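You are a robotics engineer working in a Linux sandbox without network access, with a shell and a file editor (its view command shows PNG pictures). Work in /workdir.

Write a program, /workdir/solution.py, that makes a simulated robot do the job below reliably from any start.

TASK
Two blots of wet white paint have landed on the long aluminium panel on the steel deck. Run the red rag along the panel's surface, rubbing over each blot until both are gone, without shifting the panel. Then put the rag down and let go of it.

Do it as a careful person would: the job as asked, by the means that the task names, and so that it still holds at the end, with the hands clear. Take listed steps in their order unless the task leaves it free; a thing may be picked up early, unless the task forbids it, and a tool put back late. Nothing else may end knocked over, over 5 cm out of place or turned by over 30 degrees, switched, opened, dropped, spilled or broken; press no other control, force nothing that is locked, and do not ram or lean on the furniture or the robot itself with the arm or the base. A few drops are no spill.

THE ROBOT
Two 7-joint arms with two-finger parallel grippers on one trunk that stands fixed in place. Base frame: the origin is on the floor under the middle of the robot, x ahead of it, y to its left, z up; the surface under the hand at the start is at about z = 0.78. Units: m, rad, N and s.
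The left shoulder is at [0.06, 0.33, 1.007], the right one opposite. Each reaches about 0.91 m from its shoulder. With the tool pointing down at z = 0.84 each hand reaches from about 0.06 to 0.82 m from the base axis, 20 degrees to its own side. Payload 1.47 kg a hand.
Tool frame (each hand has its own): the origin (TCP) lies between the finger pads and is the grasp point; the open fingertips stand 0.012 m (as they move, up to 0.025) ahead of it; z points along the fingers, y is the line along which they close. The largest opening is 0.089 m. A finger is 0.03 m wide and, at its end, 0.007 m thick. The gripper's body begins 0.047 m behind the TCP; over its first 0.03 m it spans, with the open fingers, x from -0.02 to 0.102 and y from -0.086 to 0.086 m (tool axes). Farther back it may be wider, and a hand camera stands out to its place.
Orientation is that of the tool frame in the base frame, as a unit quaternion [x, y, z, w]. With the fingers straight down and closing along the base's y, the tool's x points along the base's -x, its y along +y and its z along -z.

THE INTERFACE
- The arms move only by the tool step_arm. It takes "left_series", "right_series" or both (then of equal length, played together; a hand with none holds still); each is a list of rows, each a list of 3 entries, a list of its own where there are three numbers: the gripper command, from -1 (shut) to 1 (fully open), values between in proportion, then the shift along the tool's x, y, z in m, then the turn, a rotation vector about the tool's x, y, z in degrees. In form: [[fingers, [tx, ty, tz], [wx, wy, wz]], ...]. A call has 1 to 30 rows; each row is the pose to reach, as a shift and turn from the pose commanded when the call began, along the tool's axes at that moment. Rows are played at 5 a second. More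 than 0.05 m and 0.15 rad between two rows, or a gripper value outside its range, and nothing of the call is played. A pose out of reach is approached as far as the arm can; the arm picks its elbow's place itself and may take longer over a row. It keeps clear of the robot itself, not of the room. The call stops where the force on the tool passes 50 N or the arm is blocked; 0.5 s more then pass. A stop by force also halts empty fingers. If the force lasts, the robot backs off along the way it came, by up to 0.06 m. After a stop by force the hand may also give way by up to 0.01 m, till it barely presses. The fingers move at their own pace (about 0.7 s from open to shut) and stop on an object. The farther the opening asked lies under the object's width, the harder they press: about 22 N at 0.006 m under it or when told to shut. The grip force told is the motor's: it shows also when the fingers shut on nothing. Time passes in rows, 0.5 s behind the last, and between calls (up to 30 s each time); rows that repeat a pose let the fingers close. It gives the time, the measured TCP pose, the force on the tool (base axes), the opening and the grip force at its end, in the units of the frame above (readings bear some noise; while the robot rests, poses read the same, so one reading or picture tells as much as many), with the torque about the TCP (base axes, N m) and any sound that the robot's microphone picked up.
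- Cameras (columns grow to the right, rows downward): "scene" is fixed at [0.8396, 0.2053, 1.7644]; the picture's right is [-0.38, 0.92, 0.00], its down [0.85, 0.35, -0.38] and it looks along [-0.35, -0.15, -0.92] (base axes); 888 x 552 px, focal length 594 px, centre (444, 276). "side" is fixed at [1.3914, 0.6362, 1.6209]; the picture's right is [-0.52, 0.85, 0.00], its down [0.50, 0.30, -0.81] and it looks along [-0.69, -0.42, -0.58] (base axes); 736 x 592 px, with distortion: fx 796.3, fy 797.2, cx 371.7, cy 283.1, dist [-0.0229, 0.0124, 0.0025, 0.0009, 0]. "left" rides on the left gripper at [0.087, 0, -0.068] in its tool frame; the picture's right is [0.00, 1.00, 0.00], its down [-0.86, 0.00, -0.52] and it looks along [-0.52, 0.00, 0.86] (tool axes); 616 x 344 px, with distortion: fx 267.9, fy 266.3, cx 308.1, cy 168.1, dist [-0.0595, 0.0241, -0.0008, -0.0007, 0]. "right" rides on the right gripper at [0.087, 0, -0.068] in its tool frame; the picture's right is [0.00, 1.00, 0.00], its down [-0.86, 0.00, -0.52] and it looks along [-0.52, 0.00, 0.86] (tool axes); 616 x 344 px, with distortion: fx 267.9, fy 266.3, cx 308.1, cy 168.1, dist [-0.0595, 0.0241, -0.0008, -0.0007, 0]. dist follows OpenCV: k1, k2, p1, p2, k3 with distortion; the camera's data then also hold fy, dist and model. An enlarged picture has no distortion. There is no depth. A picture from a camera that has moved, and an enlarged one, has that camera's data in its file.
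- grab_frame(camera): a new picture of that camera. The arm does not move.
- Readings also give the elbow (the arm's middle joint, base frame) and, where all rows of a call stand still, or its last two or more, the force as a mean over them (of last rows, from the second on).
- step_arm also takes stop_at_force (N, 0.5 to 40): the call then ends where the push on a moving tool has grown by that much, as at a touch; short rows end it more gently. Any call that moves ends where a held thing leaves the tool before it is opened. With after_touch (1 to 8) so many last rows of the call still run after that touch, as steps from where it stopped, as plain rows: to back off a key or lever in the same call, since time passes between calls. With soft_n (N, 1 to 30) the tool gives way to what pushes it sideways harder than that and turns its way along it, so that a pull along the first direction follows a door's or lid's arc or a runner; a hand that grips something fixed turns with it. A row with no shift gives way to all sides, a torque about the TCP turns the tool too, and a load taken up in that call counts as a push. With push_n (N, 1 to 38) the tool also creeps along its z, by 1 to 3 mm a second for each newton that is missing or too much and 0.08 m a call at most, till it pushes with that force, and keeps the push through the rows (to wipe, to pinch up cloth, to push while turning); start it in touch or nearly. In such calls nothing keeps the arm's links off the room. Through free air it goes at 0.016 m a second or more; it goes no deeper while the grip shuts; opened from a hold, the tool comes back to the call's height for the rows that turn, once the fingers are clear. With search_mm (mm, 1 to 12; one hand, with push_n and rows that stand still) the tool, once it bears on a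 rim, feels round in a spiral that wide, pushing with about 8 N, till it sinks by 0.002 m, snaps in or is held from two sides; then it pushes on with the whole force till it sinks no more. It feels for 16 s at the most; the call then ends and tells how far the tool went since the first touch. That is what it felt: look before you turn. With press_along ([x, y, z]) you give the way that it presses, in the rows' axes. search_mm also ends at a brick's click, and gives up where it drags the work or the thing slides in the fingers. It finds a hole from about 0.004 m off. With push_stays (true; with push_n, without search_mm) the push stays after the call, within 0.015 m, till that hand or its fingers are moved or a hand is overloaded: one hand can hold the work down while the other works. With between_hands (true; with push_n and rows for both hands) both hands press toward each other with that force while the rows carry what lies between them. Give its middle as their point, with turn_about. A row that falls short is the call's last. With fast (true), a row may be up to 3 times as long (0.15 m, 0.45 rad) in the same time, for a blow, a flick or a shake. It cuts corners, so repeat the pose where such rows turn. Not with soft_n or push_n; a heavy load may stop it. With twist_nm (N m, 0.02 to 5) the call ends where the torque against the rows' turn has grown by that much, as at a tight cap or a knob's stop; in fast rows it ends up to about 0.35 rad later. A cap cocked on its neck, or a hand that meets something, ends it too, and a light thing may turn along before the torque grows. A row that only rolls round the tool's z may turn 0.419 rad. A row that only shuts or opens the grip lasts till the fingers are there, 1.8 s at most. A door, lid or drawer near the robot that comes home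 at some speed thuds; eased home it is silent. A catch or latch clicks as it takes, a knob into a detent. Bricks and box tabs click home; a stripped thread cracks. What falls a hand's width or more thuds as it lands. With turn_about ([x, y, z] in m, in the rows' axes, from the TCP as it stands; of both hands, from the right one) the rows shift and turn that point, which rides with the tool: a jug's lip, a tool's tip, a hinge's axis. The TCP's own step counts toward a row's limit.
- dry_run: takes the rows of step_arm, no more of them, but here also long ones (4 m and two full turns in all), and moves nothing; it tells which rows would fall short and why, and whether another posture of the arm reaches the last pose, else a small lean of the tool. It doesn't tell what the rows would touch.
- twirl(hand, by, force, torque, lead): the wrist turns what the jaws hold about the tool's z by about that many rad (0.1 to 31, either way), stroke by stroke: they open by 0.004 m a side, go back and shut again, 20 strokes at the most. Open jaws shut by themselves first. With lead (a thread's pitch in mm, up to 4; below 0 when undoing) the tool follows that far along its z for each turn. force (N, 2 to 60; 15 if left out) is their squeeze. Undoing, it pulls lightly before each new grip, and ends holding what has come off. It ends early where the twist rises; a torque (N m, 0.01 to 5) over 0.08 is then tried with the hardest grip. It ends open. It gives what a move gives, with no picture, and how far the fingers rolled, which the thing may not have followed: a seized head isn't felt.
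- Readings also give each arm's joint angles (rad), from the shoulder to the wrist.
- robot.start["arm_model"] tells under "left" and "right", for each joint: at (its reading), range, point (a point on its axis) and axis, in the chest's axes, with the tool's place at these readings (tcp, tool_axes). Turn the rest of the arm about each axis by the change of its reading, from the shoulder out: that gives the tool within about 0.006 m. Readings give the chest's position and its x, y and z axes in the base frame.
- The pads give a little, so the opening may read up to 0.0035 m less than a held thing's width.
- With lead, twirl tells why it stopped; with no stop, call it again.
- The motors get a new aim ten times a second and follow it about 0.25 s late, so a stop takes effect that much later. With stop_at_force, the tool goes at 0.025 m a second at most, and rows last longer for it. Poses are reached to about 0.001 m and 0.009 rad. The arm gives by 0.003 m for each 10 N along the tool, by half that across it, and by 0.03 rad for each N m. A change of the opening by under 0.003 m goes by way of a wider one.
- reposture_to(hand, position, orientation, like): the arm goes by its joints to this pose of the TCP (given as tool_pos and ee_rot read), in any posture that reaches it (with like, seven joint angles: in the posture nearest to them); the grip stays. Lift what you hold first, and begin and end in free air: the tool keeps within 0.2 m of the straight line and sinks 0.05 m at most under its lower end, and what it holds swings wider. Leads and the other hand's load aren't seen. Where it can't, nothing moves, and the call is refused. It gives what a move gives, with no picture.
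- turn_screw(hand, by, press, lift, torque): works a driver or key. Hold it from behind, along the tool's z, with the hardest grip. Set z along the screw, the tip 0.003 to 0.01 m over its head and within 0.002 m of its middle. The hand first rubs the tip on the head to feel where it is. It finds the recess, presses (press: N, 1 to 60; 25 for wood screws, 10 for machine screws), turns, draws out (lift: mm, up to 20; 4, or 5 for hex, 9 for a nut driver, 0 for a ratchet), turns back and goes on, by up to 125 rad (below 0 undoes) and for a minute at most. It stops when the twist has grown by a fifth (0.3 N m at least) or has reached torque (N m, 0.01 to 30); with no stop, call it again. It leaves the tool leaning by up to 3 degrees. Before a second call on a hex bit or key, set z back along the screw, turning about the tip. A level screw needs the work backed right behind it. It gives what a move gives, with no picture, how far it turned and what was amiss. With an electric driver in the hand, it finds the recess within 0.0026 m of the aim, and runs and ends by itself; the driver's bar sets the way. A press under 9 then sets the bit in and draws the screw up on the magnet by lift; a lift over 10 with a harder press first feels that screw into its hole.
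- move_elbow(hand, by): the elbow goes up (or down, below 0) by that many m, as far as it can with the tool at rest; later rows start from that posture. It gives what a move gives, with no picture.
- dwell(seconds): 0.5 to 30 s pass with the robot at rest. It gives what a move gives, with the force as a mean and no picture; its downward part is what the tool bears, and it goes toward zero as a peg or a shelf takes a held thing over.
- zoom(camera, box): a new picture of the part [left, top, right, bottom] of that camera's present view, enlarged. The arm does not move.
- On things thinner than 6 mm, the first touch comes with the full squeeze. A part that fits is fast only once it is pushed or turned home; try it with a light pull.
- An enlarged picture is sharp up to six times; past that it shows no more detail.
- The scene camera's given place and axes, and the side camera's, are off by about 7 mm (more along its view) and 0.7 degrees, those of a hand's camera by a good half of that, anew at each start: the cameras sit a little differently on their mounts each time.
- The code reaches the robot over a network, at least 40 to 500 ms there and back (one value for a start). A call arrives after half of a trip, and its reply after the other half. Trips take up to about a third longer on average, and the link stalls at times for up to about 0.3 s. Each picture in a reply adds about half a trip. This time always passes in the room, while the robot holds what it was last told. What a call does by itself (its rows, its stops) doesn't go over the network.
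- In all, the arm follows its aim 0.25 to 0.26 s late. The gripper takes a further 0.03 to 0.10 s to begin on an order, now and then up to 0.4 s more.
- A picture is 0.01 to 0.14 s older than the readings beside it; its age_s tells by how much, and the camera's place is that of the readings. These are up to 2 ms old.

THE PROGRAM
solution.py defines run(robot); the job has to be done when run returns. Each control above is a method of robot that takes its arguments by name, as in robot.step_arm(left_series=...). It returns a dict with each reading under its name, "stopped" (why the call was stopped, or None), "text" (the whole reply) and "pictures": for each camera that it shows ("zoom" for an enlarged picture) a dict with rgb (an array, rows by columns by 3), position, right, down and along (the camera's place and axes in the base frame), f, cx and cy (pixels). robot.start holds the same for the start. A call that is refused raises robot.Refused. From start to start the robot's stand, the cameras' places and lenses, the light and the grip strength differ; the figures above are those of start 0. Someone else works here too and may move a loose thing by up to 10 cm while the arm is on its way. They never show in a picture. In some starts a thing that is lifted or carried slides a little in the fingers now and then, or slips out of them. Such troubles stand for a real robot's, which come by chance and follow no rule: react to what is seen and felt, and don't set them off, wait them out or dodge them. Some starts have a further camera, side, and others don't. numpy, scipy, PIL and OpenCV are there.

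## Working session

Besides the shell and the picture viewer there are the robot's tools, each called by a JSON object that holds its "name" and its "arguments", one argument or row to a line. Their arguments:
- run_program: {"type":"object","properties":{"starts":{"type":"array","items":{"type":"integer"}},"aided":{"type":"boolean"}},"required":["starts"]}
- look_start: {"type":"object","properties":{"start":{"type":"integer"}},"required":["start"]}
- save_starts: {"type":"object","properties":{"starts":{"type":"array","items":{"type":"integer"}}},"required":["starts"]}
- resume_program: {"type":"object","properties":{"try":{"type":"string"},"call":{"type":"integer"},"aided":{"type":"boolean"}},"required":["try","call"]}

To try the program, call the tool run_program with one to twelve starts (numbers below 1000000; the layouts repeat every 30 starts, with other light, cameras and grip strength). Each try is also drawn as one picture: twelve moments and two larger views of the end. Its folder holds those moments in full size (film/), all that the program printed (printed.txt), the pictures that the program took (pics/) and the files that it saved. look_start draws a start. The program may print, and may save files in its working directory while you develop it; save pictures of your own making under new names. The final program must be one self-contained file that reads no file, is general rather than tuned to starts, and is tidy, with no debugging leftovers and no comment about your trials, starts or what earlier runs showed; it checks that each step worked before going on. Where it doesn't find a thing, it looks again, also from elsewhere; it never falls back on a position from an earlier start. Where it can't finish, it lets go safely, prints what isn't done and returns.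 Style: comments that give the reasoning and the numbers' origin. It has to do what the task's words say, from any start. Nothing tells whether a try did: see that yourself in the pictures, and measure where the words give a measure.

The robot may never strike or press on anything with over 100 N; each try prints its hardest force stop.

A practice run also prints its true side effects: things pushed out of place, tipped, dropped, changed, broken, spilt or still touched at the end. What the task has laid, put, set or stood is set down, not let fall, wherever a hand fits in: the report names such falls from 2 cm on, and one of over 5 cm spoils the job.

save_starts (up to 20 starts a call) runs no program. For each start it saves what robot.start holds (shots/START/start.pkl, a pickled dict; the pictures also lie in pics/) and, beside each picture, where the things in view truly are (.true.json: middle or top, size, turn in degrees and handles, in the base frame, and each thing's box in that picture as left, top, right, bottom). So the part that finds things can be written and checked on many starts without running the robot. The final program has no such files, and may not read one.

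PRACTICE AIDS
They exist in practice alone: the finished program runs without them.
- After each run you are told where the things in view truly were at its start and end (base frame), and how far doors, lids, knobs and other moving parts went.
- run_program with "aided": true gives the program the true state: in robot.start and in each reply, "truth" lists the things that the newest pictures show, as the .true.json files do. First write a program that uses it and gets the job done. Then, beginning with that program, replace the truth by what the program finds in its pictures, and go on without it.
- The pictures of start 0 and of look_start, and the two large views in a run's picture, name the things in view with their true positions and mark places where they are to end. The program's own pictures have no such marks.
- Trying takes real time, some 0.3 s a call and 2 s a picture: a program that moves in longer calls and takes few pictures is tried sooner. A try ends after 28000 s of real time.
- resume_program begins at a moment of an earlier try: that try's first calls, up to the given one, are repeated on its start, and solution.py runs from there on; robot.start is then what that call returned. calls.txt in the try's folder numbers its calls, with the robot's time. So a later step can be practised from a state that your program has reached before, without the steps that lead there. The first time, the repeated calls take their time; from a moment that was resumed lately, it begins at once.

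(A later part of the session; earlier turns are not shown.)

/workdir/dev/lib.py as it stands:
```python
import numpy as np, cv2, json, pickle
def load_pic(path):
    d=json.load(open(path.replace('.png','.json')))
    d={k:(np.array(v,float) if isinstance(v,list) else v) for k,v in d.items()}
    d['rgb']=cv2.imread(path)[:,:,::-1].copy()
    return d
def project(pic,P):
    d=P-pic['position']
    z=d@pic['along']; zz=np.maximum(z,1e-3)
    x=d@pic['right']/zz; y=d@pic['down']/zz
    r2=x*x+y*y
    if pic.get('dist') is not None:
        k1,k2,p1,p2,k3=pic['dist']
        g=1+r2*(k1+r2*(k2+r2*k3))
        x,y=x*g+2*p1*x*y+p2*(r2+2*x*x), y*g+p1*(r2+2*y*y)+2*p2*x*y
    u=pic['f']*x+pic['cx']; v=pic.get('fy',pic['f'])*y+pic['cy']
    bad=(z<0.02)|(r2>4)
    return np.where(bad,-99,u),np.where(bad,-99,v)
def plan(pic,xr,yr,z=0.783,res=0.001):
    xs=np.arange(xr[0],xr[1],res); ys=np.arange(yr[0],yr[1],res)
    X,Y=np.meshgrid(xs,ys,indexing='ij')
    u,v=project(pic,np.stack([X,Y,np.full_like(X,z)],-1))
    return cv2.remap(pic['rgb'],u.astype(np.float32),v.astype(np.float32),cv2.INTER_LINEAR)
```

{"name": "run_program", "arguments": {
  "starts": [4,6,26,27,28,29]
}}

```text
start 4: the program ran to its end; ended at 206 s after 106 calls; force stops 0; side effects: none; picture: runs/012_start4/film.png
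truly, at the start (base frame, m): rag middle [0.652, 0.228, 0.783]; aluminium sheet middle [0.57, -0.25, 0.781], turned 0.0 degrees; steel test plate middle [0.45, 0.4, 0.783], turned -87.0 degrees
truly, at the end (base frame, m): rag middle [0.552, 0.247, 0.792]; steel test plate middle [0.45, 0.4, 0.783], turned -87.0 degrees; steel test plate middle [0.45, 0.545, 0.783], turned -94.0 degrees; aluminium sheet middle [0.57, -0.25, 0.781], turned 0.0 degrees; small offcut middle [0.451, 0.7, 0.787], turned -40.0 degrees; scrap tin middle [0.45, 0.72, 0.802], turned -88.0 degrees
truly, parts that move: near left strap turns from 0 (shut) to 50 (open) degrees: 0 at the start, 0 to 0 on the way, 0 at the end; near right strap turns from 0 (shut) to 50 (open) degrees: -0 at the start, -0 to -0 on the way, -0 at the end
#75 t=163.0 r n=6 {} p=[0.4061, -0.1512, 1.1211] Fz=-0.2 w=0.0887 ff=0.0 ez=1.30 j3=-0.6 j7=-2.5  
#76 grab_frame {'camera': 'right'}
#77 zoom {'camera': 'right', 'box': [49, 115, 273, 216]}
#78 t=165.4 r n=6 {} p=[0.4056, 0.0724, 1.1219] Fz=0.4 w=0.0887 ff=0.1 ez=1.28 j3=-0.5 j7=-2.4  
#79 grab_frame {'camera': 'right'}
#80 zoom {'camera': 'right', 'box': [94, 117, 311, 218]}
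#81 t=168.9 r n=8 {} p=[0.4212, -0.2195, 1.1189] Fz=-1.1 w=0.0887 ff=0.0 ez=1.29 j3=-0.7 j7=-2.6  
#82 grab_frame {'camera': 'scene'}
#83 grab_frame {'camera': 'scene'}
#84 t=173.0 l n=11 {} p=[0.4712, 0.0315, 1.0621] Fz=-0.1 w=0.0889 ff=0.0 ez=1.29 j3=-0.7 j7=-2.6  
#85 grab_frame {'camera': 'left'}
#86 t=176.1 l n=6 {} p=[0.6029, 0.0386, 0.898] Fz=-0.1 w=0.0581 ff=0.0 ez=1.21 j3=-0.7 j7=-2.5  
#87 grab_frame {'camera': 'left'}
#88 t=177.6 l n=3 {} p=[0.602, 0.0409, 0.8406] Fz=1.5 w=0.0581 ff=0.0 ez=1.20 j3=-0.7 j7=-2.5  
#89 t=179.8 l n=13 {'stop_at_force': 3} p=[0.6028, 0.0396, 0.8162] Fz=1.6 w=0.0581 ff=0.1 ez=1.19 j3=-0.7 j7=-2.6 stopped in row 8 ( 
#90 t=182.6 l n=7 {'push_n': 6} p=[0.603, 0.0391, 0.819] Fz=7.1 w=0.0073 ff=22.0 ez=1.19 j3=-0.7 j7=-2.6  
#91 t=184.2 l n=4 {} p=[0.6027, 0.0394, 0.8607] Fz=-0.4 w=0.0059 ff=19.5 ez=1.20 j3=-0.7 j7=-2.5  
#92 t=187.8 l n=15 {} p=[0.5715, 0.2584, 0.8605] Fz=0.7 w=0.0059 ff=20.1 ez=1.26 j3=-0.9 j7=-2.9  
#93 t=190.7 l n=17 {'stop_at_force': 3} p=[0.5727, 0.2586, 0.818] Fz=2.2 w=0.0059 ff=19.4 ez=1.25 j3=-0.8 j7=-2.9 stopped in row 11  
#94 t=191.7 l n=2 {} p=[0.5718, 0.2581, 0.8183] Fz=-0.1 w=0.0576 ff=0.1 ez=1.25 j3=-0.8 j7=-2.9  
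#95 t=193.4 l n=5 {} p=[0.5721, 0.2582, 0.9005] Fz=-0.4 w=0.0576 ff=0.1 ez=1.27 j3=-0.9 j7=-2.8  
#96 t=196.6 l n=9 {} p=[0.4004, 0.4297, 1.1202] Fz=0.1 w=0.0889 ff=0.1 ez=1.27 j3=-0.7 j7=-2.5  
#97 t=198.4 r n=2 {} p=[0.4071, -0.1524, 1.1208] Fz=-0.6 w=0.0887 ff=0.1 ez=1.30 j3=-0.6 j7=-2.5  
#98 grab_frame {'camera': 'right'}
#99 t=199.6 r n=1 {} p=[0.4048, -0.1505, 1.1197] Fz=-0.5 w=0.0887 ff=0.1 ez=1.30 j3=-0.6 j7=-2.5  
#100 grab_frame {'camera': 'right'}
#101 zoom {'camera': 'right', 'box': [47, 118, 270, 219]}
#102 t=202.0 r n=6 {} p=[0.4055, 0.0702, 1.1176] Fz=0.1 w=0.0887 ff=0.0 ez=1.28 j3=-0.5 j7=-2.3  
#103 grab_frame {'camera': 'right'}
#104 zoom {'camera': 'right', 'box': [95, 117, 312, 218]}
#105 t=205.4 r n=8 {} p=[0.4191, -0.2191, 1.1212] Fz=-0.7 w=0.0887 ff=0.1 ez=1.29 j3=-0.6 j7=-2.6  
#106 grab_frame {'camera': 'scene'}
Done: no paint is left to be seen, and the rag lies beside the panel.

start 6: the program ran to its end; ended at 74 s after 40 calls; force stops 0; side effects: none; picture: runs/012_start6/film.png
truly, at the start (base frame, m): rag middle [0.652, 0.178, 0.783]; aluminium sheet middle [0.57, -0.3, 0.781], turned 0.0 degrees; steel test plate middle [0.45, 0.35, 0.783], turned -87.0 degrees; steel test plate middle [0.45, 0.495, 0.783], turned -94.0 degrees
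truly, at the end (base frame, m): rag middle [0.582, 0.042, 0.791]; aluminium sheet middle [0.57, -0.3, 0.781], turned 0.0 degrees; near left strap middle [0.877, -0.116, 0.805], turned to 0.0 degrees (shut 0.0, open 50.0); near left strap nut middle [0.892, -0.093, 0.812], turned -90.0 degrees; steel test plate middle [0.45, 0.495, 0.783], turned -94.0 degrees; steel test plate middle [0.45, 0.35, 0.783], turned -87.0 degrees; small offcut middle [0.451, 0.65, 0.787], turned -40.0 degrees; scrap tin middle [0.45, 0.67, 0.802], turned -88.0 degrees; small offcut middle [0.493, 0.689, 0.787], turned 10.0 degrees; quench pot middle [0.61, 0.68, 0.835], turned -90.0 degrees
truly, parts that move: near left strap turns from 0 (shut) to 50 (open) degrees: 0 at the start, 0 to 0 on the way, 0 at the end
8] Fz=-0.2 w=0.0888 ff=0.1 ez=1.30 j3=-0.3 j7=-2.8  
#14 grab_frame {'camera': 'left'}
#15 t=16.4 l n=6 {} p=[0.6353, 0.1465, 0.9019] Fz=0.3 w=0.0583 ff=0.0 ez=1.24 j3=-0.4 j7=-2.6  
#16 grab_frame {'camera': 'left'}
#17 t=18.4 l n=4 {} p=[0.6338, 0.1474, 0.839] Fz=-0.4 w=0.0583 ff=0.0 ez=1.22 j3=-0.3 j7=-2.6  
#18 t=21.0 l n=12 {'stop_at_force': 3} p=[0.6355, 0.1482, 0.8057] Fz=2.0 w=0.0583 ff=0.0 ez=1.21 j3=-0.3 j7=-2.6 stopped in row 9 ( 
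#19 t=28.7 l n=7 {'push_n': 6} p=[0.6358, 0.1479, 0.8087] Fz=5.5 w=0.0072 ff=8.6 ez=1.21 j3=-0.3 j7=-2.6  
#20 t=30.9 l n=4 {} p=[0.6346, 0.1485, 0.8491] Fz=0.0 w=0.0063 ff=6.9 ez=1.22 j3=-0.3 j7=-2.6  
#21 t=33.0 l n=6 {} p=[0.5702, 0.1057, 0.8483] Fz=-0.6 w=0.0063 ff=6.4 ez=1.25 j3=-0.3 j7=-2.4  
#22 t=35.8 l n=14 {'stop_at_force': 3} p=[0.5711, 0.1059, 0.8106] Fz=2.1 w=0.0063 ff=6.5 ez=1.24 j3=-0.3 j7=-2.5 stopped in row 10  
#23 t=37.4 l n=2 {} p=[0.5697, 0.1067, 0.8108] Fz=-0.3 w=0.0582 ff=0.0 ez=1.24 j3=-0.3 j7=-2.5  
#24 t=39.1 l n=5 {} p=[0.5685, 0.1067, 0.9004] Fz=1.0 w=0.0582 ff=0.0 ez=1.26 j3=-0.3 j7=-2.4  
#25 t=42.1 l n=11 {} p=[0.4009, 0.4288, 1.1216] Fz=0.1 w=0.0887 ff=0.1 ez=1.29 j3=-0.5 j7=-2.7  
#26 grab_frame {'camera': 'scene'}
#27 t=45.0 r n=9 {} p=[0.4404, 0.1326, 1.0625] Fz=0.5 w=0.0887 ff=0.1 ez=1.24 j3=-0.7 j7=-2.5  
#28 grab_frame {'camera': 'right'}
#29 t=50.5 r n=22 {} p=[0.5559, 0.123, 0.9172] Fz=-0.1 w=0.0582 ff=0.1 ez=1.14 j3=-1.1 j7=0.0  
#30 t=51.8 r n=3 {} p=[0.5696, 0.1227, 0.8996] Fz=1.0 w=0.0582 ff=0.1 ez=1.12 j3=-1.1 j7=0.4  
#31 grab_frame {'camera': 'right'}
#32 t=53.6 r n=3 {} p=[0.5702, 0.1224, 0.8418] Fz=0.1 w=0.0582 ff=0.1 ez=1.11 j3=-1.0 j7=0.4  
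#33 t=56.2 r n=13 {'stop_at_force': 3} p=[0.5693, 0.123, 0.8059] Fz=1.9 w=0.0582 ff=0.3 ez=1.09 j3=-1.0 j7=0.4 stopped in row 10  
#34 t=64.3 r n=7 {'push_n': 6} p=[0.5689, 0.1228, 0.8084] Fz=5.5 w=0.0089 ff=10.5 ez=1.10 j3=-1.0 j7=0.3  
#35 t=65.9 r n=4 {} p=[0.5693, 0.1228, 0.8507] Fz=-0.7 w=0.0085 ff=9.0 ez=1.11 j3=-1.0 j7=0.4  
#36 grab_frame {'camera': 'scene'}
#37 t=68.7 r n=9 {} p=[0.5688, 0.0028, 0.8511] Fz=-0.6 w=0.0085 ff=9.1 ez=1.16 j3=-1.1 j7=0.1  
#38 t=71.3 r n=15 {'stop_at_force': 3} p=[0.5687, 0.0026, 0.8167] Fz=1.5 w=0.0079 ff=9.8 ez=1.15 j3=-1.1 j7=0.1 stopped in row 9 ( 
#39 t=72.4 r n=2 {} p=[0.5684, 0.0022, 0.8171] Fz=0.0 w=0.0573 ff=0.0 ez=1.15 j3=-1.1 j7=0.1  
#40 t=74.3 r n=5 {} p=[0.5692, 0.0015, 0.8997] Fz=-0.2 w=0.0573 ff=0.0 ez=1.18 j3=-1.2 j7=0.1  
Not done: the paint is not wiped off, because injected.

start 26: the program ran to its end; ended at 255 s after 125 calls; force stops 0; side effects: none; picture: runs/012_start26/film.png
truly, at the start (base frame, m): rag middle [0.652, 0.178, 0.783]; aluminium sheet middle [0.57, -0.3, 0.781], turned 0.0 degrees; steel test plate middle [0.45, 0.35, 0.783], turned -87.0 degrees; degreaser spray bottle middle [0.92, 0.35, 0.892], turned -120.0 degrees; degreaser spray bottle trigger middle [0.935, 0.376, 0.96], turned to -0.0 degrees (shut 0.0, open 20.0); steel test plate middle [0.45, 0.495, 0.783], turned -94.0 degrees; near left strap middle [0.877, -0.116, 0.805], turned to 0.0 degrees (shut 0.0, open 50.0); near left strap nut middle [0.892, -0.093, 0.812], turned -90.0 degrees; near right strap middle [0.887, -0.479, 0.805], turned to -0.0 degrees (shut 0.0, open 50.0); fan switch middle [0.904, 0.529, 0.856], turned to -25.0 degrees (shut -25.0, open 25.0)
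truly, at the end (base frame, m): rag middle [0.548, 0.155, 0.794]; steel test plate middle [0.45, 0.495, 0.783], turned -94.0 degrees; steel test plate middle [0.45, 0.35, 0.783], turned -87.0 degrees; aluminium sheet middle [0.57, -0.3, 0.781], turned 0.0 degrees; small offcut middle [0.451, 0.65, 0.787], turned -40.0 degrees; scrap tin middle [0.45, 0.67, 0.802], turned -88.0 degrees; small offcut middle [0.411, 0.691, 0.787], turned -90.0 degrees; small offcut middle [0.493, 0.689, 0.787], turned 10.0 degrees; quench pot middle [0.61, 0.68, 0.835], turned -90.0 degrees
truly, parts that move: degreaser spray bottle trigger turns from 0 (shut) to 20 (open) degrees: -0 at the start, -0 to -0 on the way, -0 at the end; near left strap turns from 0 (shut) to 50 (open) degrees: 0 at the start, 0 to 0 on the way, 0 at the end; near right strap turns from 0 (shut) to 50 (open) degrees: -0 at the start, -0 to -0 on the way, -0 at the end; fan switch turns from -25 (shut) to 25 (open) degrees: -25 at the start, -25 to -25 on the way, -25 at the end
=1.17 j3=-1.2 j7=-0.3  
#100 t=210.2 r n=4 {} p=[0.6039, -0.1435, 0.8511] Fz=-0.9 w=0.0108 ff=24.7 ez=1.17 j3=-1.2 j7=-0.2  
#101 t=212.4 r n=15 {'stop_at_force': 3} p=[0.6045, -0.1449, 0.8237] Fz=1.4 w=0.0108 ff=25.1 ez=1.16 j3=-1.2 j7=-0.2 stopped in row 8 ( 
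#102 t=217.4 r n=22 {'push_n': 5} p=[0.6048, -0.3176, 0.8223] Fz=3.7 w=0.0108 ff=25.2 ez=1.19 j3=-1.2 j7=-0.5  
#103 t=218.5 r n=2 {'push_n': 5} p=[0.6048, -0.3345, 0.8225] Fz=4.0 w=0.0108 ff=25.4 ez=1.19 j3=-1.2 j7=-0.6  
#104 t=219.7 r n=3 {} p=[0.6039, -0.3352, 0.8501] Fz=-0.1 w=0.0108 ff=24.6 ez=1.20 j3=-1.2 j7=-0.5  
#105 t=221.2 r n=4 {} p=[0.6185, -0.3857, 0.8512] Fz=0.5 w=0.0108 ff=25.0 ez=1.19 j3=-1.2 j7=-0.6  
#106 t=223.3 r n=15 {'stop_at_force': 3} p=[0.6169, -0.3852, 0.8238] Fz=1.3 w=0.0108 ff=24.9 ez=1.18 j3=-1.1 j7=-0.6 stopped in row 8 ( 
#107 t=228.4 r n=22 {'push_n': 5} p=[0.6159, -0.21, 0.8223] Fz=4.5 w=0.0108 ff=24.8 ez=1.18 j3=-1.1 j7=-0.3  
#108 t=229.4 r n=2 {'push_n': 5} p=[0.6175, -0.1936, 0.8226] Fz=3.9 w=0.0108 ff=25.3 ez=1.18 j3=-1.1 j7=-0.3  
#109 t=230.7 r n=3 {} p=[0.6173, -0.1923, 0.8507] Fz=-1.2 w=0.0108 ff=25.1 ez=1.19 j3=-1.1 j7=-0.2  
#110 t=235.7 r n=22 {} p=[0.5407, 0.1161, 0.8509] Fz=-0.6 w=0.0108 ff=25.0 ez=1.14 j3=-1.0 j7=0.4  
#111 t=237.3 r n=4 {} p=[0.5274, 0.1741, 0.8502] Fz=-0.2 w=0.0108 ff=24.5 ez=1.11 j3=-0.9 j7=0.5  
#112 t=239.6 r n=15 {'stop_at_force': 3} p=[0.5279, 0.1732, 0.8212] Fz=0.7 w=0.0108 ff=25.2 ez=1.10 j3=-0.9 j7=0.5 stopped in row 9 ( 
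#113 t=240.7 r n=2 {} p=[0.5269, 0.1727, 0.8204] Fz=-0.5 w=0.0578 ff=0.0 ez=1.11 j3=-0.9 j7=0.5  
#114 t=242.1 r n=4 {} p=[0.5268, 0.1716, 0.9015] Fz=-0.2 w=0.0578 ff=0.0 ez=1.13 j3=-0.9 j7=0.5  
#115 t=247.1 r n=22 {} p=[0.4188, -0.1487, 1.0916] Fz=0.0 w=0.0889 ff=0.0 ez=1.28 j3=-0.9 j7=-2.0  
#116 t=248.4 r n=3 {} p=[0.4092, -0.196, 1.1213] Fz=-0.3 w=0.0889 ff=0.1 ez=1.26 j3=-0.9 j7=-2.3  
#117 grab_frame {'camera': 'right'}
#118 t=249.6 r n=1 {} p=[0.4071, -0.1965, 1.1196] Fz=-0.1 w=0.0889 ff=0.1 ez=1.26 j3=-0.8 j7=-2.3  
#119 grab_frame {'camera': 'right'}
#120 zoom {'camera': 'right', 'box': [48, 117, 272, 219]}
#121 t=251.8 r n=6 {} p=[0.4061, 0.0221, 1.1193] Fz=1.5 w=0.0889 ff=0.0 ez=1.29 j3=-1.2 j7=-2.5  
#122 grab_frame {'camera': 'right'}
#123 zoom {'camera': 'right', 'box': [97, 117, 314, 219]}
#124 t=254.3 r n=7 {} p=[0.4233, -0.2175, 1.119] Fz=0.3 w=0.0889 ff=0.0 ez=1.25 j3=-0.9 j7=-2.3  
#125 grab_frame {'camera': 'scene'}
Done: no paint is left to be seen, and the rag lies beside the panel.

start 27: the program ran to its end; ended at 281 s after 127 calls; force stops 0; side effects: none; picture: runs/012_start27/film.png
truly, at the start (base frame, m): rag middle [0.702, 0.178, 0.783]; aluminium sheet middle [0.62, -0.3, 0.781], turned 0.0 degrees; steel test plate middle [0.5, 0.35, 0.783], turned -87.0 degrees; steel test plate middle [0.5, 0.495, 0.783], turned -94.0 degrees; near left strap middle [0.927, -0.116, 0.805], turned to 0.0 degrees (shut 0.0, open 50.0); near left strap nut middle [0.942, -0.093, 0.812], turned -90.0 degrees
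truly, at the end (base frame, m): rag middle [0.568, 0.152, 0.791]; steel test plate middle [0.5, 0.495, 0.783], turned -94.0 degrees; steel test plate middle [0.5, 0.35, 0.783], turned -87.0 degrees; aluminium sheet middle [0.62, -0.3, 0.781], turned 0.0 degrees; small offcut middle [0.501, 0.65, 0.787], turned -40.0 degrees; scrap tin middle [0.5, 0.67, 0.802], turned -88.0 degrees; small offcut middle [0.461, 0.691, 0.787], turned -90.0 degrees; small offcut middle [0.543, 0.689, 0.787], turned 10.0 degrees
truly, parts that move: near left strap turns from 0 (shut) to 50 (open) degrees: 0 at the start, 0 to 0 on the way, 0 at the end; degreaser spray bottle trigger turns from 0 (shut) to 20 (open) degrees: -0 at the start, -0 to -0 on the way, -0 at the end; near right strap turns from 0 (shut) to 50 (open) degrees: -0 at the start, -0 to -0 on the way, -0 at the end
, -0.1489, 0.8468] Fz=-0.5 w=0.0077 ff=11.1 ez=1.20 j3=0.4 j7=0.4  
#102 t=227.8 r n=14 {'stop_at_force': 3} p=[0.6619, -0.1483, 0.8217] Fz=2.5 w=0.0077 ff=10.9 ez=1.19 j3=0.4 j7=0.4 stopped in row 8 ( 
#103 t=232.8 r n=22 {'push_n': 5} p=[0.6626, -0.3199, 0.8201] Fz=4.6 w=0.008 ff=11.3 ez=1.21 j3=0.3 j7=0.1  
#104 t=237.8 r n=22 {'push_n': 5} p=[0.6615, -0.4958, 0.82] Fz=5.7 w=0.008 ff=11.3 ez=1.20 j3=0.2 j7=-0.2  
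#105 t=239.0 r n=3 {} p=[0.6605, -0.4963, 0.8471] Fz=-0.1 w=0.0079 ff=10.7 ez=1.21 j3=0.3 j7=-0.2  
#106 t=240.5 r n=4 {} p=[0.674, -0.5453, 0.8468] Fz=-0.1 w=0.0079 ff=10.3 ez=1.19 j3=0.2 j7=-0.2  
#107 t=242.6 r n=14 {'stop_at_force': 3} p=[0.675, -0.5467, 0.8222] Fz=1.8 w=0.0079 ff=10.8 ez=1.18 j3=0.2 j7=-0.2 stopped in row 8 ( 
#108 t=247.6 r n=22 {'push_n': 5} p=[0.6739, -0.3726, 0.8202] Fz=5.3 w=0.0079 ff=10.8 ez=1.21 j3=0.2 j7=0.0  
#109 t=252.6 r n=22 {'push_n': 5} p=[0.673, -0.1969, 0.8201] Fz=4.9 w=0.0079 ff=11.3 ez=1.20 j3=0.3 j7=0.3  
#110 t=253.8 r n=3 {} p=[0.6722, -0.196, 0.8466] Fz=-0.5 w=0.0079 ff=11.6 ez=1.21 j3=0.3 j7=0.3  
#111 t=258.8 r n=22 {} p=[0.5616, 0.1062, 0.8481] Fz=0.8 w=0.0079 ff=11.0 ez=1.17 j3=0.3 j7=0.8  
#112 t=260.3 r n=4 {} p=[0.5396, 0.1613, 0.8458] Fz=0.0 w=0.0079 ff=10.7 ez=1.14 j3=0.3 j7=0.9  
#113 t=262.5 r n=14 {'stop_at_force': 3} p=[0.5396, 0.1622, 0.8195] Fz=1.9 w=0.0079 ff=10.9 ez=1.14 j3=0.3 j7=0.9 stopped in row 8 ( 
#114 t=264.0 r n=2 {} p=[0.5389, 0.1611, 0.82] Fz=-0.1 w=0.0584 ff=0.0 ez=1.14 j3=0.3 j7=0.9  
#115 t=265.6 r n=5 {} p=[0.5388, 0.1626, 0.9006] Fz=0.2 w=0.0584 ff=0.0 ez=1.15 j3=0.3 j7=0.9  
#116 t=270.6 r n=22 {} p=[0.4635, -0.157, 1.0927] Fz=-0.5 w=0.0886 ff=0.0 ez=1.30 j3=0.4 j7=-2.4  
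#117 t=271.8 r n=3 {} p=[0.4562, -0.1983, 1.1199] Fz=-0.2 w=0.0886 ff=0.1 ez=1.31 j3=0.3 j7=-2.9  
#118 reposture_to {'hand': 'right', 'position': [0.4560957692452886, -0.1990226449947167
#119 grab_frame {'camera': 'right'}
#120 t=275.8 r n=1 {} p=[0.4559, -0.1993, 1.1204] Fz=0.1 w=0.0886 ff=0.1 ez=1.24 j3=2.1 j7=-2.2  
#121 grab_frame {'camera': 'right'}
#122 zoom {'camera': 'right', 'box': [55, 116, 272, 216]}
#123 t=277.9 r n=6 {} p=[0.4561, 0.0133, 1.12] Fz=0.4 w=0.0886 ff=0.1 ez=1.25 j3=1.5 j7=-2.1  
#124 grab_frame {'camera': 'right'}
#125 zoom {'camera': 'right', 'box': [99, 117, 311, 217]}
#126 t=280.8 r n=6 {} p=[0.4193, -0.2204, 1.1192] Fz=-0.2 w=0.0886 ff=0.2 ez=1.22 j3=2.2 j7=-2.2  
#127 grab_frame {'camera': 'scene'}
Done: no paint is left to be seen, and the rag lies beside the panel.

start 28: the program ran to its end; ended at 261 s after 120 calls; force stops 0; side effects: none; picture: runs/012_start28/film.png
truly, at the start (base frame, m): rag middle [0.702, 0.178, 0.783]; steel test plate middle [0.5, 0.35, 0.783], turned -87.0 degrees; aluminium sheet middle [0.62, -0.3, 0.781], turned 0.0 degrees; steel test plate middle [0.5, 0.495, 0.783], turned -94.0 degrees
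truly, at the end (base frame, m): rag middle [0.517, 0.163, 0.791]; steel test plate middle [0.5, 0.495, 0.783], turned -94.0 degrees; steel test plate middle [0.5, 0.35, 0.783], turned -87.0 degrees; aluminium sheet middle [0.62, -0.3, 0.781], turned 0.0 degrees; small offcut middle [0.501, 0.65, 0.787], turned -40.0 degrees; scrap tin middle [0.5, 0.67, 0.802], turned -88.0 degrees; small offcut middle [0.461, 0.691, 0.787], turned -90.0 degrees; small offcut middle [0.543, 0.689, 0.787], turned 10.0 degrees
truly, parts that move: near left strap turns from 0 (shut) to 50 (open) degrees: 0 at the start, 0 to 0 on the way, 0 at the end; near right strap turns from 0 (shut) to 50 (open) degrees: -0 at the start, -0 to -0 on the way, -0 at the end
=27.0 ez=1.18 j3=-0.8 j7=-0.4 stopped in row 8 ( 
#95 t=214.2 r n=18 {'push_n': 5} p=[0.6777, -0.2418, 0.821] Fz=4.4 w=0.0077 ff=27.0 ez=1.18 j3=-0.8 j7=-0.2  
#96 t=215.6 r n=3 {} p=[0.6769, -0.2412, 0.8466] Fz=-1.0 w=0.0077 ff=27.4 ez=1.19 j3=-0.8 j7=-0.2  
#97 t=217.1 r n=4 {} p=[0.6541, -0.1918, 0.8482] Fz=-0.7 w=0.0077 ff=26.7 ez=1.20 j3=-0.8 j7=-0.1  
#98 t=219.3 r n=14 {'stop_at_force': 3} p=[0.6547, -0.1915, 0.8235] Fz=2.9 w=0.0077 ff=27.4 ez=1.19 j3=-0.8 j7=-0.1 stopped in row 7 ( 
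#99 t=223.4 r n=17 {'push_n': 5} p=[0.6561, -0.3267, 0.821] Fz=5.9 w=0.0077 ff=26.8 ez=1.20 j3=-0.8 j7=-0.3  
#100 t=224.8 r n=3 {} p=[0.6553, -0.3272, 0.8478] Fz=-0.3 w=0.0077 ff=26.8 ez=1.21 j3=-0.8 j7=-0.3  
#101 t=226.4 r n=4 {} p=[0.6671, -0.3771, 0.848] Fz=-0.2 w=0.0077 ff=27.1 ez=1.20 j3=-0.8 j7=-0.4  
#102 t=228.7 r n=14 {'stop_at_force': 3} p=[0.6678, -0.3778, 0.8234] Fz=2.0 w=0.0077 ff=26.7 ez=1.19 j3=-0.8 j7=-0.4 stopped in row 7 ( 
#103 t=233.1 r n=18 {'push_n': 5} p=[0.6657, -0.2416, 0.8212] Fz=5.1 w=0.0077 ff=27.3 ez=1.19 j3=-0.7 j7=-0.2  
#104 t=234.4 r n=3 {} p=[0.6653, -0.2417, 0.8469] Fz=0.2 w=0.0077 ff=26.8 ez=1.20 j3=-0.7 j7=-0.2  
#105 t=239.6 r n=22 {} p=[0.5664, 0.0692, 0.8472] Fz=-0.6 w=0.0077 ff=27.1 ez=1.17 j3=-0.6 j7=0.4  
#106 t=241.9 r n=7 {} p=[0.5343, 0.1665, 0.8468] Fz=-0.8 w=0.0082 ff=27.1 ez=1.13 j3=-0.6 j7=0.6  
#107 t=244.2 r n=14 {'stop_at_force': 3} p=[0.5348, 0.1673, 0.8206] Fz=1.5 w=0.0082 ff=26.9 ez=1.12 j3=-0.6 j7=0.6 stopped in row 8 ( 
#108 t=245.3 r n=2 {} p=[0.5345, 0.1667, 0.8201] Fz=-0.1 w=0.058 ff=0.0 ez=1.12 j3=-0.6 j7=0.6  
#109 t=247.0 r n=4 {} p=[0.5355, 0.166, 0.9005] Fz=0.4 w=0.058 ff=0.0 ez=1.14 j3=-0.6 j7=0.6  
#110 t=252.1 r n=22 {} p=[0.4649, -0.153, 1.0927] Fz=-0.2 w=0.089 ff=0.1 ez=1.30 j3=-0.5 j7=-2.3  
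#111 t=253.5 r n=3 {} p=[0.4572, -0.199, 1.1211] Fz=-0.5 w=0.089 ff=0.0 ez=1.30 j3=-0.6 j7=-2.7  
#112 grab_frame {'camera': 'right'}
#113 t=254.9 r n=1 {} p=[0.4567, -0.1971, 1.1206] Fz=0.3 w=0.089 ff=0.1 ez=1.30 j3=-0.6 j7=-2.7  
#114 grab_frame {'camera': 'right'}
#115 zoom {'camera': 'right', 'box': [52, 116, 273, 216]}
#116 t=257.6 r n=6 {} p=[0.4583, 0.0189, 1.1187] Fz=0.7 w=0.089 ff=0.1 ez=1.28 j3=-0.5 j7=-2.5  
#117 grab_frame {'camera': 'right'}
#118 zoom {'camera': 'right', 'box': [99, 117, 314, 218]}
#119 t=260.6 r n=7 {} p=[0.42, -0.2189, 1.1181] Fz=0.1 w=0.089 ff=0.2 ez=1.29 j3=-0.6 j7=-2.6  
#120 grab_frame {'camera': 'scene'}
Done: no paint is left to be seen, and the rag lies beside the panel.

start 29: the program ran to its end; ended at 206 s after 94 calls; force stops 0; side effects: none; picture: runs/012_start29/film.png
truly, at the start (base frame, m): rag middle [0.702, 0.178, 0.783]; aluminium sheet middle [0.62, -0.3, 0.781], turned 0.0 degrees; steel test plate middle [0.5, 0.35, 0.783], turned -87.0 degrees; steel test plate middle [0.5, 0.495, 0.783], turned -94.0 degrees; near left strap middle [0.927, -0.116, 0.805], turned to 0.0 degrees (shut 0.0, open 50.0); near right strap middle [0.937, -0.479, 0.805], turned to -0.0 degrees (shut 0.0, open 50.0); near left strap nut middle [0.942, -0.093, 0.812], turned -90.0 degrees
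truly, at the end (base frame, m): rag middle [0.558, 0.161, 0.789]; steel test plate middle [0.5, 0.495, 0.783], turned -94.0 degrees; steel test plate middle [0.5, 0.35, 0.783], turned -87.0 degrees; aluminium sheet middle [0.62, -0.3, 0.781], turned 0.0 degrees; small offcut middle [0.501, 0.65, 0.787], turned -40.0 degrees; scrap tin middle [0.5, 0.67, 0.802], turned -88.0 degrees; small offcut middle [0.461, 0.691, 0.787], turned -90.0 degrees; small offcut middle [0.543, 0.689, 0.787], turned 10.0 degrees
truly, parts that move: near left strap turns from 0 (shut) to 50 (open) degrees: 0 at the start, 0 to 0 on the way, 0 at the end; near right strap turns from 0 (shut) to 50 (open) degrees: -0 at the start, -0 to -0 on the way, -0 at the end; degreaser spray bottle trigger turns from 0 (shut) to 20 (open) degrees: -0 at the start, -0 to -0 on the way, -0 at the end
 p=[0.6089, 0.0035, 0.8189] Fz=2.2 w=0.0093 ff=27.6 ez=1.18 j3=0.3 j7=0.7 stopped in row 7 ( 
#69 t=152.2 r n=22 {'push_n': 5} p=[0.6082, -0.1696, 0.8146] Fz=5.6 w=0.0093 ff=27.5 ez=1.23 j3=0.3 j7=0.4  
#70 t=157.4 r n=22 {'push_n': 5} p=[0.6071, -0.3463, 0.8146] Fz=5.5 w=0.0093 ff=28.1 ez=1.25 j3=0.2 j7=0.1  
#71 t=160.1 r n=10 {'push_n': 5} p=[0.6066, -0.4257, 0.8146] Fz=4.9 w=0.0093 ff=27.7 ez=1.24 j3=0.2 j7=-0.1  
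#72 t=161.4 r n=3 {} p=[0.6061, -0.4274, 0.8429] Fz=-0.6 w=0.0093 ff=28.2 ez=1.25 j3=0.2 j7=-0.1  
#73 t=163.0 r n=4 {} p=[0.6214, -0.4748, 0.8422] Fz=0.9 w=0.0093 ff=28.4 ez=1.24 j3=0.2 j7=-0.2  
#74 t=165.3 r n=13 {'stop_at_force': 3} p=[0.6219, -0.4746, 0.816] Fz=2.4 w=0.0093 ff=27.7 ez=1.23 j3=0.1 j7=-0.2 stopped in row 8 ( 
#75 t=170.5 r n=22 {'push_n': 5} p=[0.6217, -0.3009, 0.8143] Fz=4.7 w=0.0093 ff=28.3 ez=1.24 j3=0.2 j7=0.1  
#76 t=175.6 r n=22 {'push_n': 5} p=[0.6215, -0.1252, 0.8144] Fz=5.5 w=0.0093 ff=28.1 ez=1.22 j3=0.2 j7=0.5  
#77 t=178.3 r n=10 {'push_n': 5} p=[0.6221, -0.0461, 0.8146] Fz=4.9 w=0.0093 ff=27.7 ez=1.20 j3=0.2 j7=0.6  
#78 t=179.7 r n=3 {} p=[0.6196, -0.0457, 0.8422] Fz=-0.3 w=0.0093 ff=28.0 ez=1.20 j3=0.2 j7=0.6  
#79 t=183.6 r n=16 {} p=[0.5354, 0.1703, 0.8415] Fz=1.1 w=0.0093 ff=27.8 ez=1.14 j3=0.2 j7=0.9  
#80 t=185.8 r n=13 {'stop_at_force': 3} p=[0.5365, 0.1707, 0.8168] Fz=2.3 w=0.0093 ff=28.3 ez=1.13 j3=0.2 j7=0.9 stopped in row 8 ( 
#81 t=186.9 r n=2 {} p=[0.5352, 0.1701, 0.8168] Fz=-0.1 w=0.0575 ff=0.1 ez=1.13 j3=0.2 j7=0.9  
#82 t=188.7 r n=5 {} p=[0.5368, 0.1704, 0.9011] Fz=-1.0 w=0.0575 ff=0.0 ez=1.14 j3=0.2 j7=0.9  
#83 t=193.8 r n=22 {} p=[0.466, -0.1545, 1.0921] Fz=-0.4 w=0.0888 ff=0.0 ez=1.30 j3=0.4 j7=-2.4  
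#84 t=195.2 r n=3 {} p=[0.4583, -0.1975, 1.1198] Fz=0.9 w=0.0886 ff=0.1 ez=1.31 j3=0.3 j7=-2.9  
#85 reposture_to {'hand': 'right', 'position': [0.45757428304872605, -0.197623000619085
#86 grab_frame {'camera': 'right'}
#87 t=199.5 r n=1 {} p=[0.4575, -0.1976, 1.1196] Fz=-0.5 w=0.0886 ff=0.0 ez=1.24 j3=2.1 j7=-2.2  
#88 grab_frame {'camera': 'right'}
#89 zoom {'camera': 'right', 'box': [48, 117, 271, 218]}
#90 t=202.2 r n=6 {} p=[0.4573, 0.0204, 1.1211] Fz=-1.0 w=0.0886 ff=0.1 ez=1.25 j3=1.4 j7=-2.1  
#91 grab_frame {'camera': 'right'}
#92 zoom {'camera': 'right', 'box': [95, 116, 312, 217]}
#93 t=205.8 r n=7 {} p=[0.4205, -0.2172, 1.1174] Fz=-0.8 w=0.0886 ff=0.1 ez=1.23 j3=2.2 j7=-2.2  
#94 grab_frame {'camera': 'scene'}
Done: no paint is left to be seen, and the rag lies beside the panel.
```

```bash
cd /workdir; python3 dev/judge.py runs/012_start2* runs/012_start4; for s in 26 27 28 29; do echo "== $s"; grep -E "push_n': 6" runs/012_start$s/printed.txt | cut -c1-120; grep -v "stop_at_force" runs/012_start$s/printed.txt | grep -E "stopped|\[\'" | cut -c1-300; done; cut -c1-150 runs/012_start29/printed.txt | sed -n '12,62p'
```

```text
012_start26 | edges moved: left +0.00mm(n=54), right +0.00mm(n=54), far +0.00mm(n=214), near +0.00mm(n=159) | zooms 6 | Done: no paint is left to be seen, and the rag lies beside t
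012_start27 | edges moved: left +0.00mm(n=47), right +0.00mm(n=54), far +0.00mm(n=213), near +0.00mm(n=128) | zooms 6 | Done: no paint is left to be seen, and the rag lies beside t
012_start28 | edges moved: left +0.00mm(n=54), right hidden, far +0.00mm(n=205), near +0.00mm(n=213) | zooms 6 | Done: no paint is left to be seen, and the rag lies beside t
012_start29 | edges moved: left +0.00mm(n=54), right +0.00mm(n=54), far +0.00mm(n=214), near +0.00mm(n=190) | zooms 4 | Done: no paint is left to be seen, and the rag lies beside t
012_start4 | edges moved: left +0.00mm(n=54), right +0.00mm(n=54), far +0.00mm(n=202), near +0.00mm(n=213) | zooms 6 | Done: no paint is left to be seen, and the rag lies beside t
== 26
#19 t=28.5 l n=7 {'push_n': 6} p=[0.6353, 0.1537, 0.8086] Fz=5.7 w=0.0071 ff=13.6 ez=1.20 j3=0.6 j7=-2.2  
#34 t=61.7 r n=7 {'push_n': 6} p=[0.5697, 0.1198, 0.8109] Fz=5.6 w=0.0084 ff=15.5 ez=1.08 j3=-1.2 j7=0.3  
#87 t=179.6 r n=7 {'push_n': 6} p=[0.5269, 0.1524, 0.8177] Fz=6.7 w=0.0112 ff=26.8 ez=1.09 j3=-1.2 j7=0.3  
== 27
#20 t=27.9 l n=7 {'push_n': 6} p=[0.6828, 0.1504, 0.8088] Fz=6.0 w=0.0076 ff=10.3 ez=1.18 j3=-0.3 j7=-2.6  
#35 t=63.0 r n=7 {'push_n': 6} p=[0.589, 0.1155, 0.8085] Fz=5.7 w=0.0081 ff=11.1 ez=1.12 j3=0.4 j7=0.9  
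#86 t=184.5 r n=7 {'push_n': 6} p=[0.528, 0.1788, 0.815] Fz=5.5 w=0.008 ff=11.7 ez=1.12 j3=0.5 j7=1.0  
== 28
#19 t=28.8 l n=7 {'push_n': 6} p=[0.6877, 0.1487, 0.8086] Fz=6.1 w=0.006 ff=11.7 ez=1.17 j3=-0.3 j7=-2.6  
#34 t=65.3 r n=7 {'push_n': 6} p=[0.59, 0.1103, 0.8084] Fz=7.1 w=0.0081 ff=11.0 ez=1.08 j3=-1.1 j7=0.3  
#84 t=187.6 r n=7 {'push_n': 6} p=[0.5776, 0.1279, 0.8147] Fz=5.6 w=0.008 ff=27.6 ez=1.11 j3=-0.8 j7=0.5  
== 29
#19 t=31.2 l n=7 {'push_n': 6} p=[0.6762, 0.1519, 0.8084] Fz=5.7 w=0.0075 ff=11.2 ez=1.18 j3=-0.3 j7=-2.6  
#36 t=69.0 l n=7 {'push_n': 6} p=[0.5889, 0.1175, 0.809] Fz=6.4 w=0.0077 ff=11.8 ez=1.23 j3=-0.4 j7=-2.5  
#51 t=99.8 r n=7 {'push_n': 6} p=[0.5884, 0.1143, 0.8093] Fz=6.3 w=0.0099 ff=27.7 ez=1.12 j3=0.4 j7=0.9  
#11 t=12.4 r n=7 {} p=[0.4223, -0.219, 1.1179] Fz=-0.2 w=0.0887 ff=0.1 ez=1.26 j3=2.3 j7=-2.3  
#12 grab_frame {'camera': 'scene'}
#13 t=15.9 l n=8 {} p=[0.5765, 0.1771, 1.0639] Fz=-0.1 w=0.0888 ff=0.1 ez=1.28 j3=-0.4 j7=-2.9  
#14 grab_frame {'camera': 'left'}
#15 t=18.3 l n=5 {} p=[0.6752, 0.1538, 0.8978] Fz=0.2 w=0.0581 ff=0.0 ez=1.20 j3=-0.4 j7=-2.6  
#16 grab_frame {'camera': 'left'}
#17 t=20.7 l n=3 {} p=[0.6756, 0.1528, 0.841] Fz=-0.5 w=0.0581 ff=0.1 ez=1.19 j3=-0.3 j7=-2.6  
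#18 t=23.4 l n=13 {'stop_at_force': 3} p=[0.6751, 0.1515, 0.8061] Fz=0.7 w=0.0581 ff=0.1 ez=1.18 j3=-0.3 j7=-2.6 stopped in row 10  
#19 t=31.2 l n=7 {'push_n': 6} p=[0.6762, 0.1519, 0.8084] Fz=5.7 w=0.0075 ff=11.2 ez=1.18 j3=-0.3 j7=-2.6  
#20 t=32.7 l n=4 {} p=[0.6745, 0.1518, 0.8507] Fz=0.2 w=0.007 ff=10.2 ez=1.19 j3=-0.3 j7=-2.6  
#21 t=34.8 l n=7 {} p=[0.5891, 0.1098, 0.848] Fz=-1.1 w=0.007 ff=10.4 ez=1.24 j3=-0.4 j7=-2.5  
#22 t=37.5 l n=14 {'stop_at_force': 3} p=[0.5889, 0.11, 0.8108] Fz=2.2 w=0.007 ff=10.0 ez=1.23 j3=-0.3 j7=-2.5 stopped in row 10  
#23 t=38.7 l n=2 {} p=[0.589, 0.1094, 0.811] Fz=-0.3 w=0.0577 ff=0.1 ez=1.23 j3=-0.3 j7=-2.5  
#24 t=40.4 l n=5 {} p=[0.5901, 0.1108, 0.8994] Fz=-0.5 w=0.0577 ff=0.0 ez=1.25 j3=-0.4 j7=-2.5  
#25 t=43.4 l n=11 {} p=[0.3961, 0.4296, 1.1166] Fz=-0.3 w=0.0884 ff=0.0 ez=1.28 j3=-0.6 j7=-2.6  
#26 grab_frame {'camera': 'scene'}
#27 t=47.1 r n=9 {} p=[0.4683, 0.1075, 1.06] Fz=0.7 w=0.0887 ff=0.0 ez=1.22 j3=1.1 j7=-2.0  
#28 grab_frame {'camera': 'right'}
#29 t=50.9 r n=9 {} p=[0.4187, -0.2168, 1.1211] Fz=0.9 w=0.0887 ff=0.1 ez=1.26 j3=2.3 j7=-2.3  
#30 t=53.9 l n=8 {} p=[0.5077, 0.1409, 1.0619] Fz=-0.5 w=0.0884 ff=0.1 ez=1.30 j3=-0.4 j7=-2.7  
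#31 grab_frame {'camera': 'left'}
#32 t=56.8 l n=5 {} p=[0.5869, 0.1174, 0.9008] Fz=-0.1 w=0.0576 ff=0.0 ez=1.25 j3=-0.4 j7=-2.5  
#33 grab_frame {'camera': 'left'}
#34 t=58.8 l n=4 {} p=[0.5869, 0.1179, 0.8397] Fz=0.1 w=0.0576 ff=0.0 ez=1.24 j3=-0.4 j7=-2.5  
#35 t=61.3 l n=12 {'stop_at_force': 3} p=[0.5877, 0.1182, 0.807] Fz=1.9 w=0.0576 ff=0.7 ez=1.23 j3=-0.4 j7=-2.5 stopped in row 9 ( 
#36 t=69.0 l n=7 {'push_n': 6} p=[0.5889, 0.1175, 0.809] Fz=6.4 w=0.0077 ff=11.8 ez=1.23 j3=-0.4 j7=-2.5  
#37 t=71.3 l n=4 {} p=[0.5877, 0.1191, 0.8493] Fz=-0.5 w=0.0069 ff=10.2 ez=1.24 j3=-0.4 j7=-2.5  
#38 t=72.5 l n=1 {} p=[0.588, 0.1087, 0.8494] Fz=-0.6 w=0.0069 ff=10.6 ez=1.24 j3=-0.4 j7=-2.5  
#39 t=75.1 l n=14 {'stop_at_force': 3} p=[0.5878, 0.1091, 0.812] Fz=2.1 w=0.0076 ff=11.6 ez=1.23 j3=-0.3 j7=-2.5 stopped in row 10  
#40 t=76.3 l n=2 {} p=[0.5879, 0.1096, 0.8123] Fz=0.3 w=0.0579 ff=0.1 ez=1.23 j3=-0.3 j7=-2.5  
#41 t=78.2 l n=5 {} p=[0.5892, 0.1089, 0.9005] Fz=0.5 w=0.0579 ff=0.0 ez=1.25 j3=-0.4 j7=-2.4  
#42 t=81.2 l n=11 {} p=[0.3993, 0.43, 1.1193] Fz=0.4 w=0.0888 ff=0.0 ez=1.28 j3=-0.6 j7=-2.7  
#43 grab_frame {'camera': 'scene'}
#44 t=85.0 r n=9 {} p=[0.4709, 0.1074, 1.0599] Fz=-0.5 w=0.0887 ff=0.1 ez=1.22 j3=1.1 j7=-2.0  
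#45 grab_frame {'camera': 'right'}
#46 t=90.5 r n=22 {} p=[0.5734, 0.1125, 0.9191] Fz=-0.1 w=0.0579 ff=0.1 ez=1.16 j3=0.5 j7=0.5  
#47 t=92.6 r n=3 {} p=[0.5876, 0.1158, 0.8993] Fz=0.3 w=0.0579 ff=0.0 ez=1.14 j3=0.4 j7=0.8  
#48 grab_frame {'camera': 'right'}
#49 t=94.4 r n=3 {} p=[0.5867, 0.1149, 0.8408] Fz=0.1 w=0.0579 ff=0.0 ez=1.13 j3=0.4 j7=0.9  
#50 t=97.1 r n=13 {'stop_at_force': 3} p=[0.5875, 0.1148, 0.8064] Fz=2.2 w=0.0579 ff=0.6 ez=1.12 j3=0.4 j7=0.9 stopped in row 10  
#51 t=99.8 r n=7 {'push_n': 6} p=[0.5884, 0.1143, 0.8093] Fz=6.3 w=0.0099 ff=27.7 ez=1.12 j3=0.4 j7=0.9  
#52 t=101.3 r n=4 {} p=[0.5874, 0.1143, 0.8497] Fz=-0.5 w=0.0093 ff=27.6 ez=1.13 j3=0.4 j7=0.8  
#53 grab_frame {'camera': 'scene'}
#54 t=104.1 r n=8 {} p=[0.6204, 0.0047, 0.849] Fz=-0.1 w=0.0093 ff=28.1 ez=1.18 j3=0.4 j7=0.7  
#55 t=106.5 r n=14 {'stop_at_force': 3} p=[0.6212, 0.0047, 0.8186] Fz=0.6 w=0.0093 ff=27.8 ez=1.17 j3=0.4 j7=0.7 stopped in row 9 ( 
#56 t=111.7 r n=22 {'push_n': 5} p=[0.621, -0.1257, 0.8154] Fz=5.4 w=0.0093 ff=27.9 ez=1.22 j3=0.4 j7=0.5  
#57 t=116.9 r n=22 {'push_n': 5} p=[0.6212, -0.2583, 0.8152] Fz=5.6 w=0.0093 ff=28.3 ez=1.24 j3=0.4 j7=0.3  
#58 t=122.0 r n=22 {'push_n': 5} p=[0.6207, -0.3901, 0.8151] Fz=5.5 w=0.0093 ff=28.0 ez=1.23 j3=0.3 j7=0.0  
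#59 t=123.9 r n=6 {'push_n': 5} p=[0.6207, -0.426, 0.8155] Fz=5.0 w=0.0093 ff=28.0 ez=1.24 j3=0.3 j7=-0.0  
#60 t=125.3 r n=3 {} p=[0.6197, -0.4264, 0.8417] Fz=-0.6 w=0.0093 ff=28.0 ez=1.24 j3=0.3 j7=-0.1  
#61 t=126.8 r n=4 {} p=[0.6336, -0.4766, 0.8421] Fz=-1.7 w=0.0093 ff=28.0 ez=1.23 j3=0.3 j7=-0.1  
```

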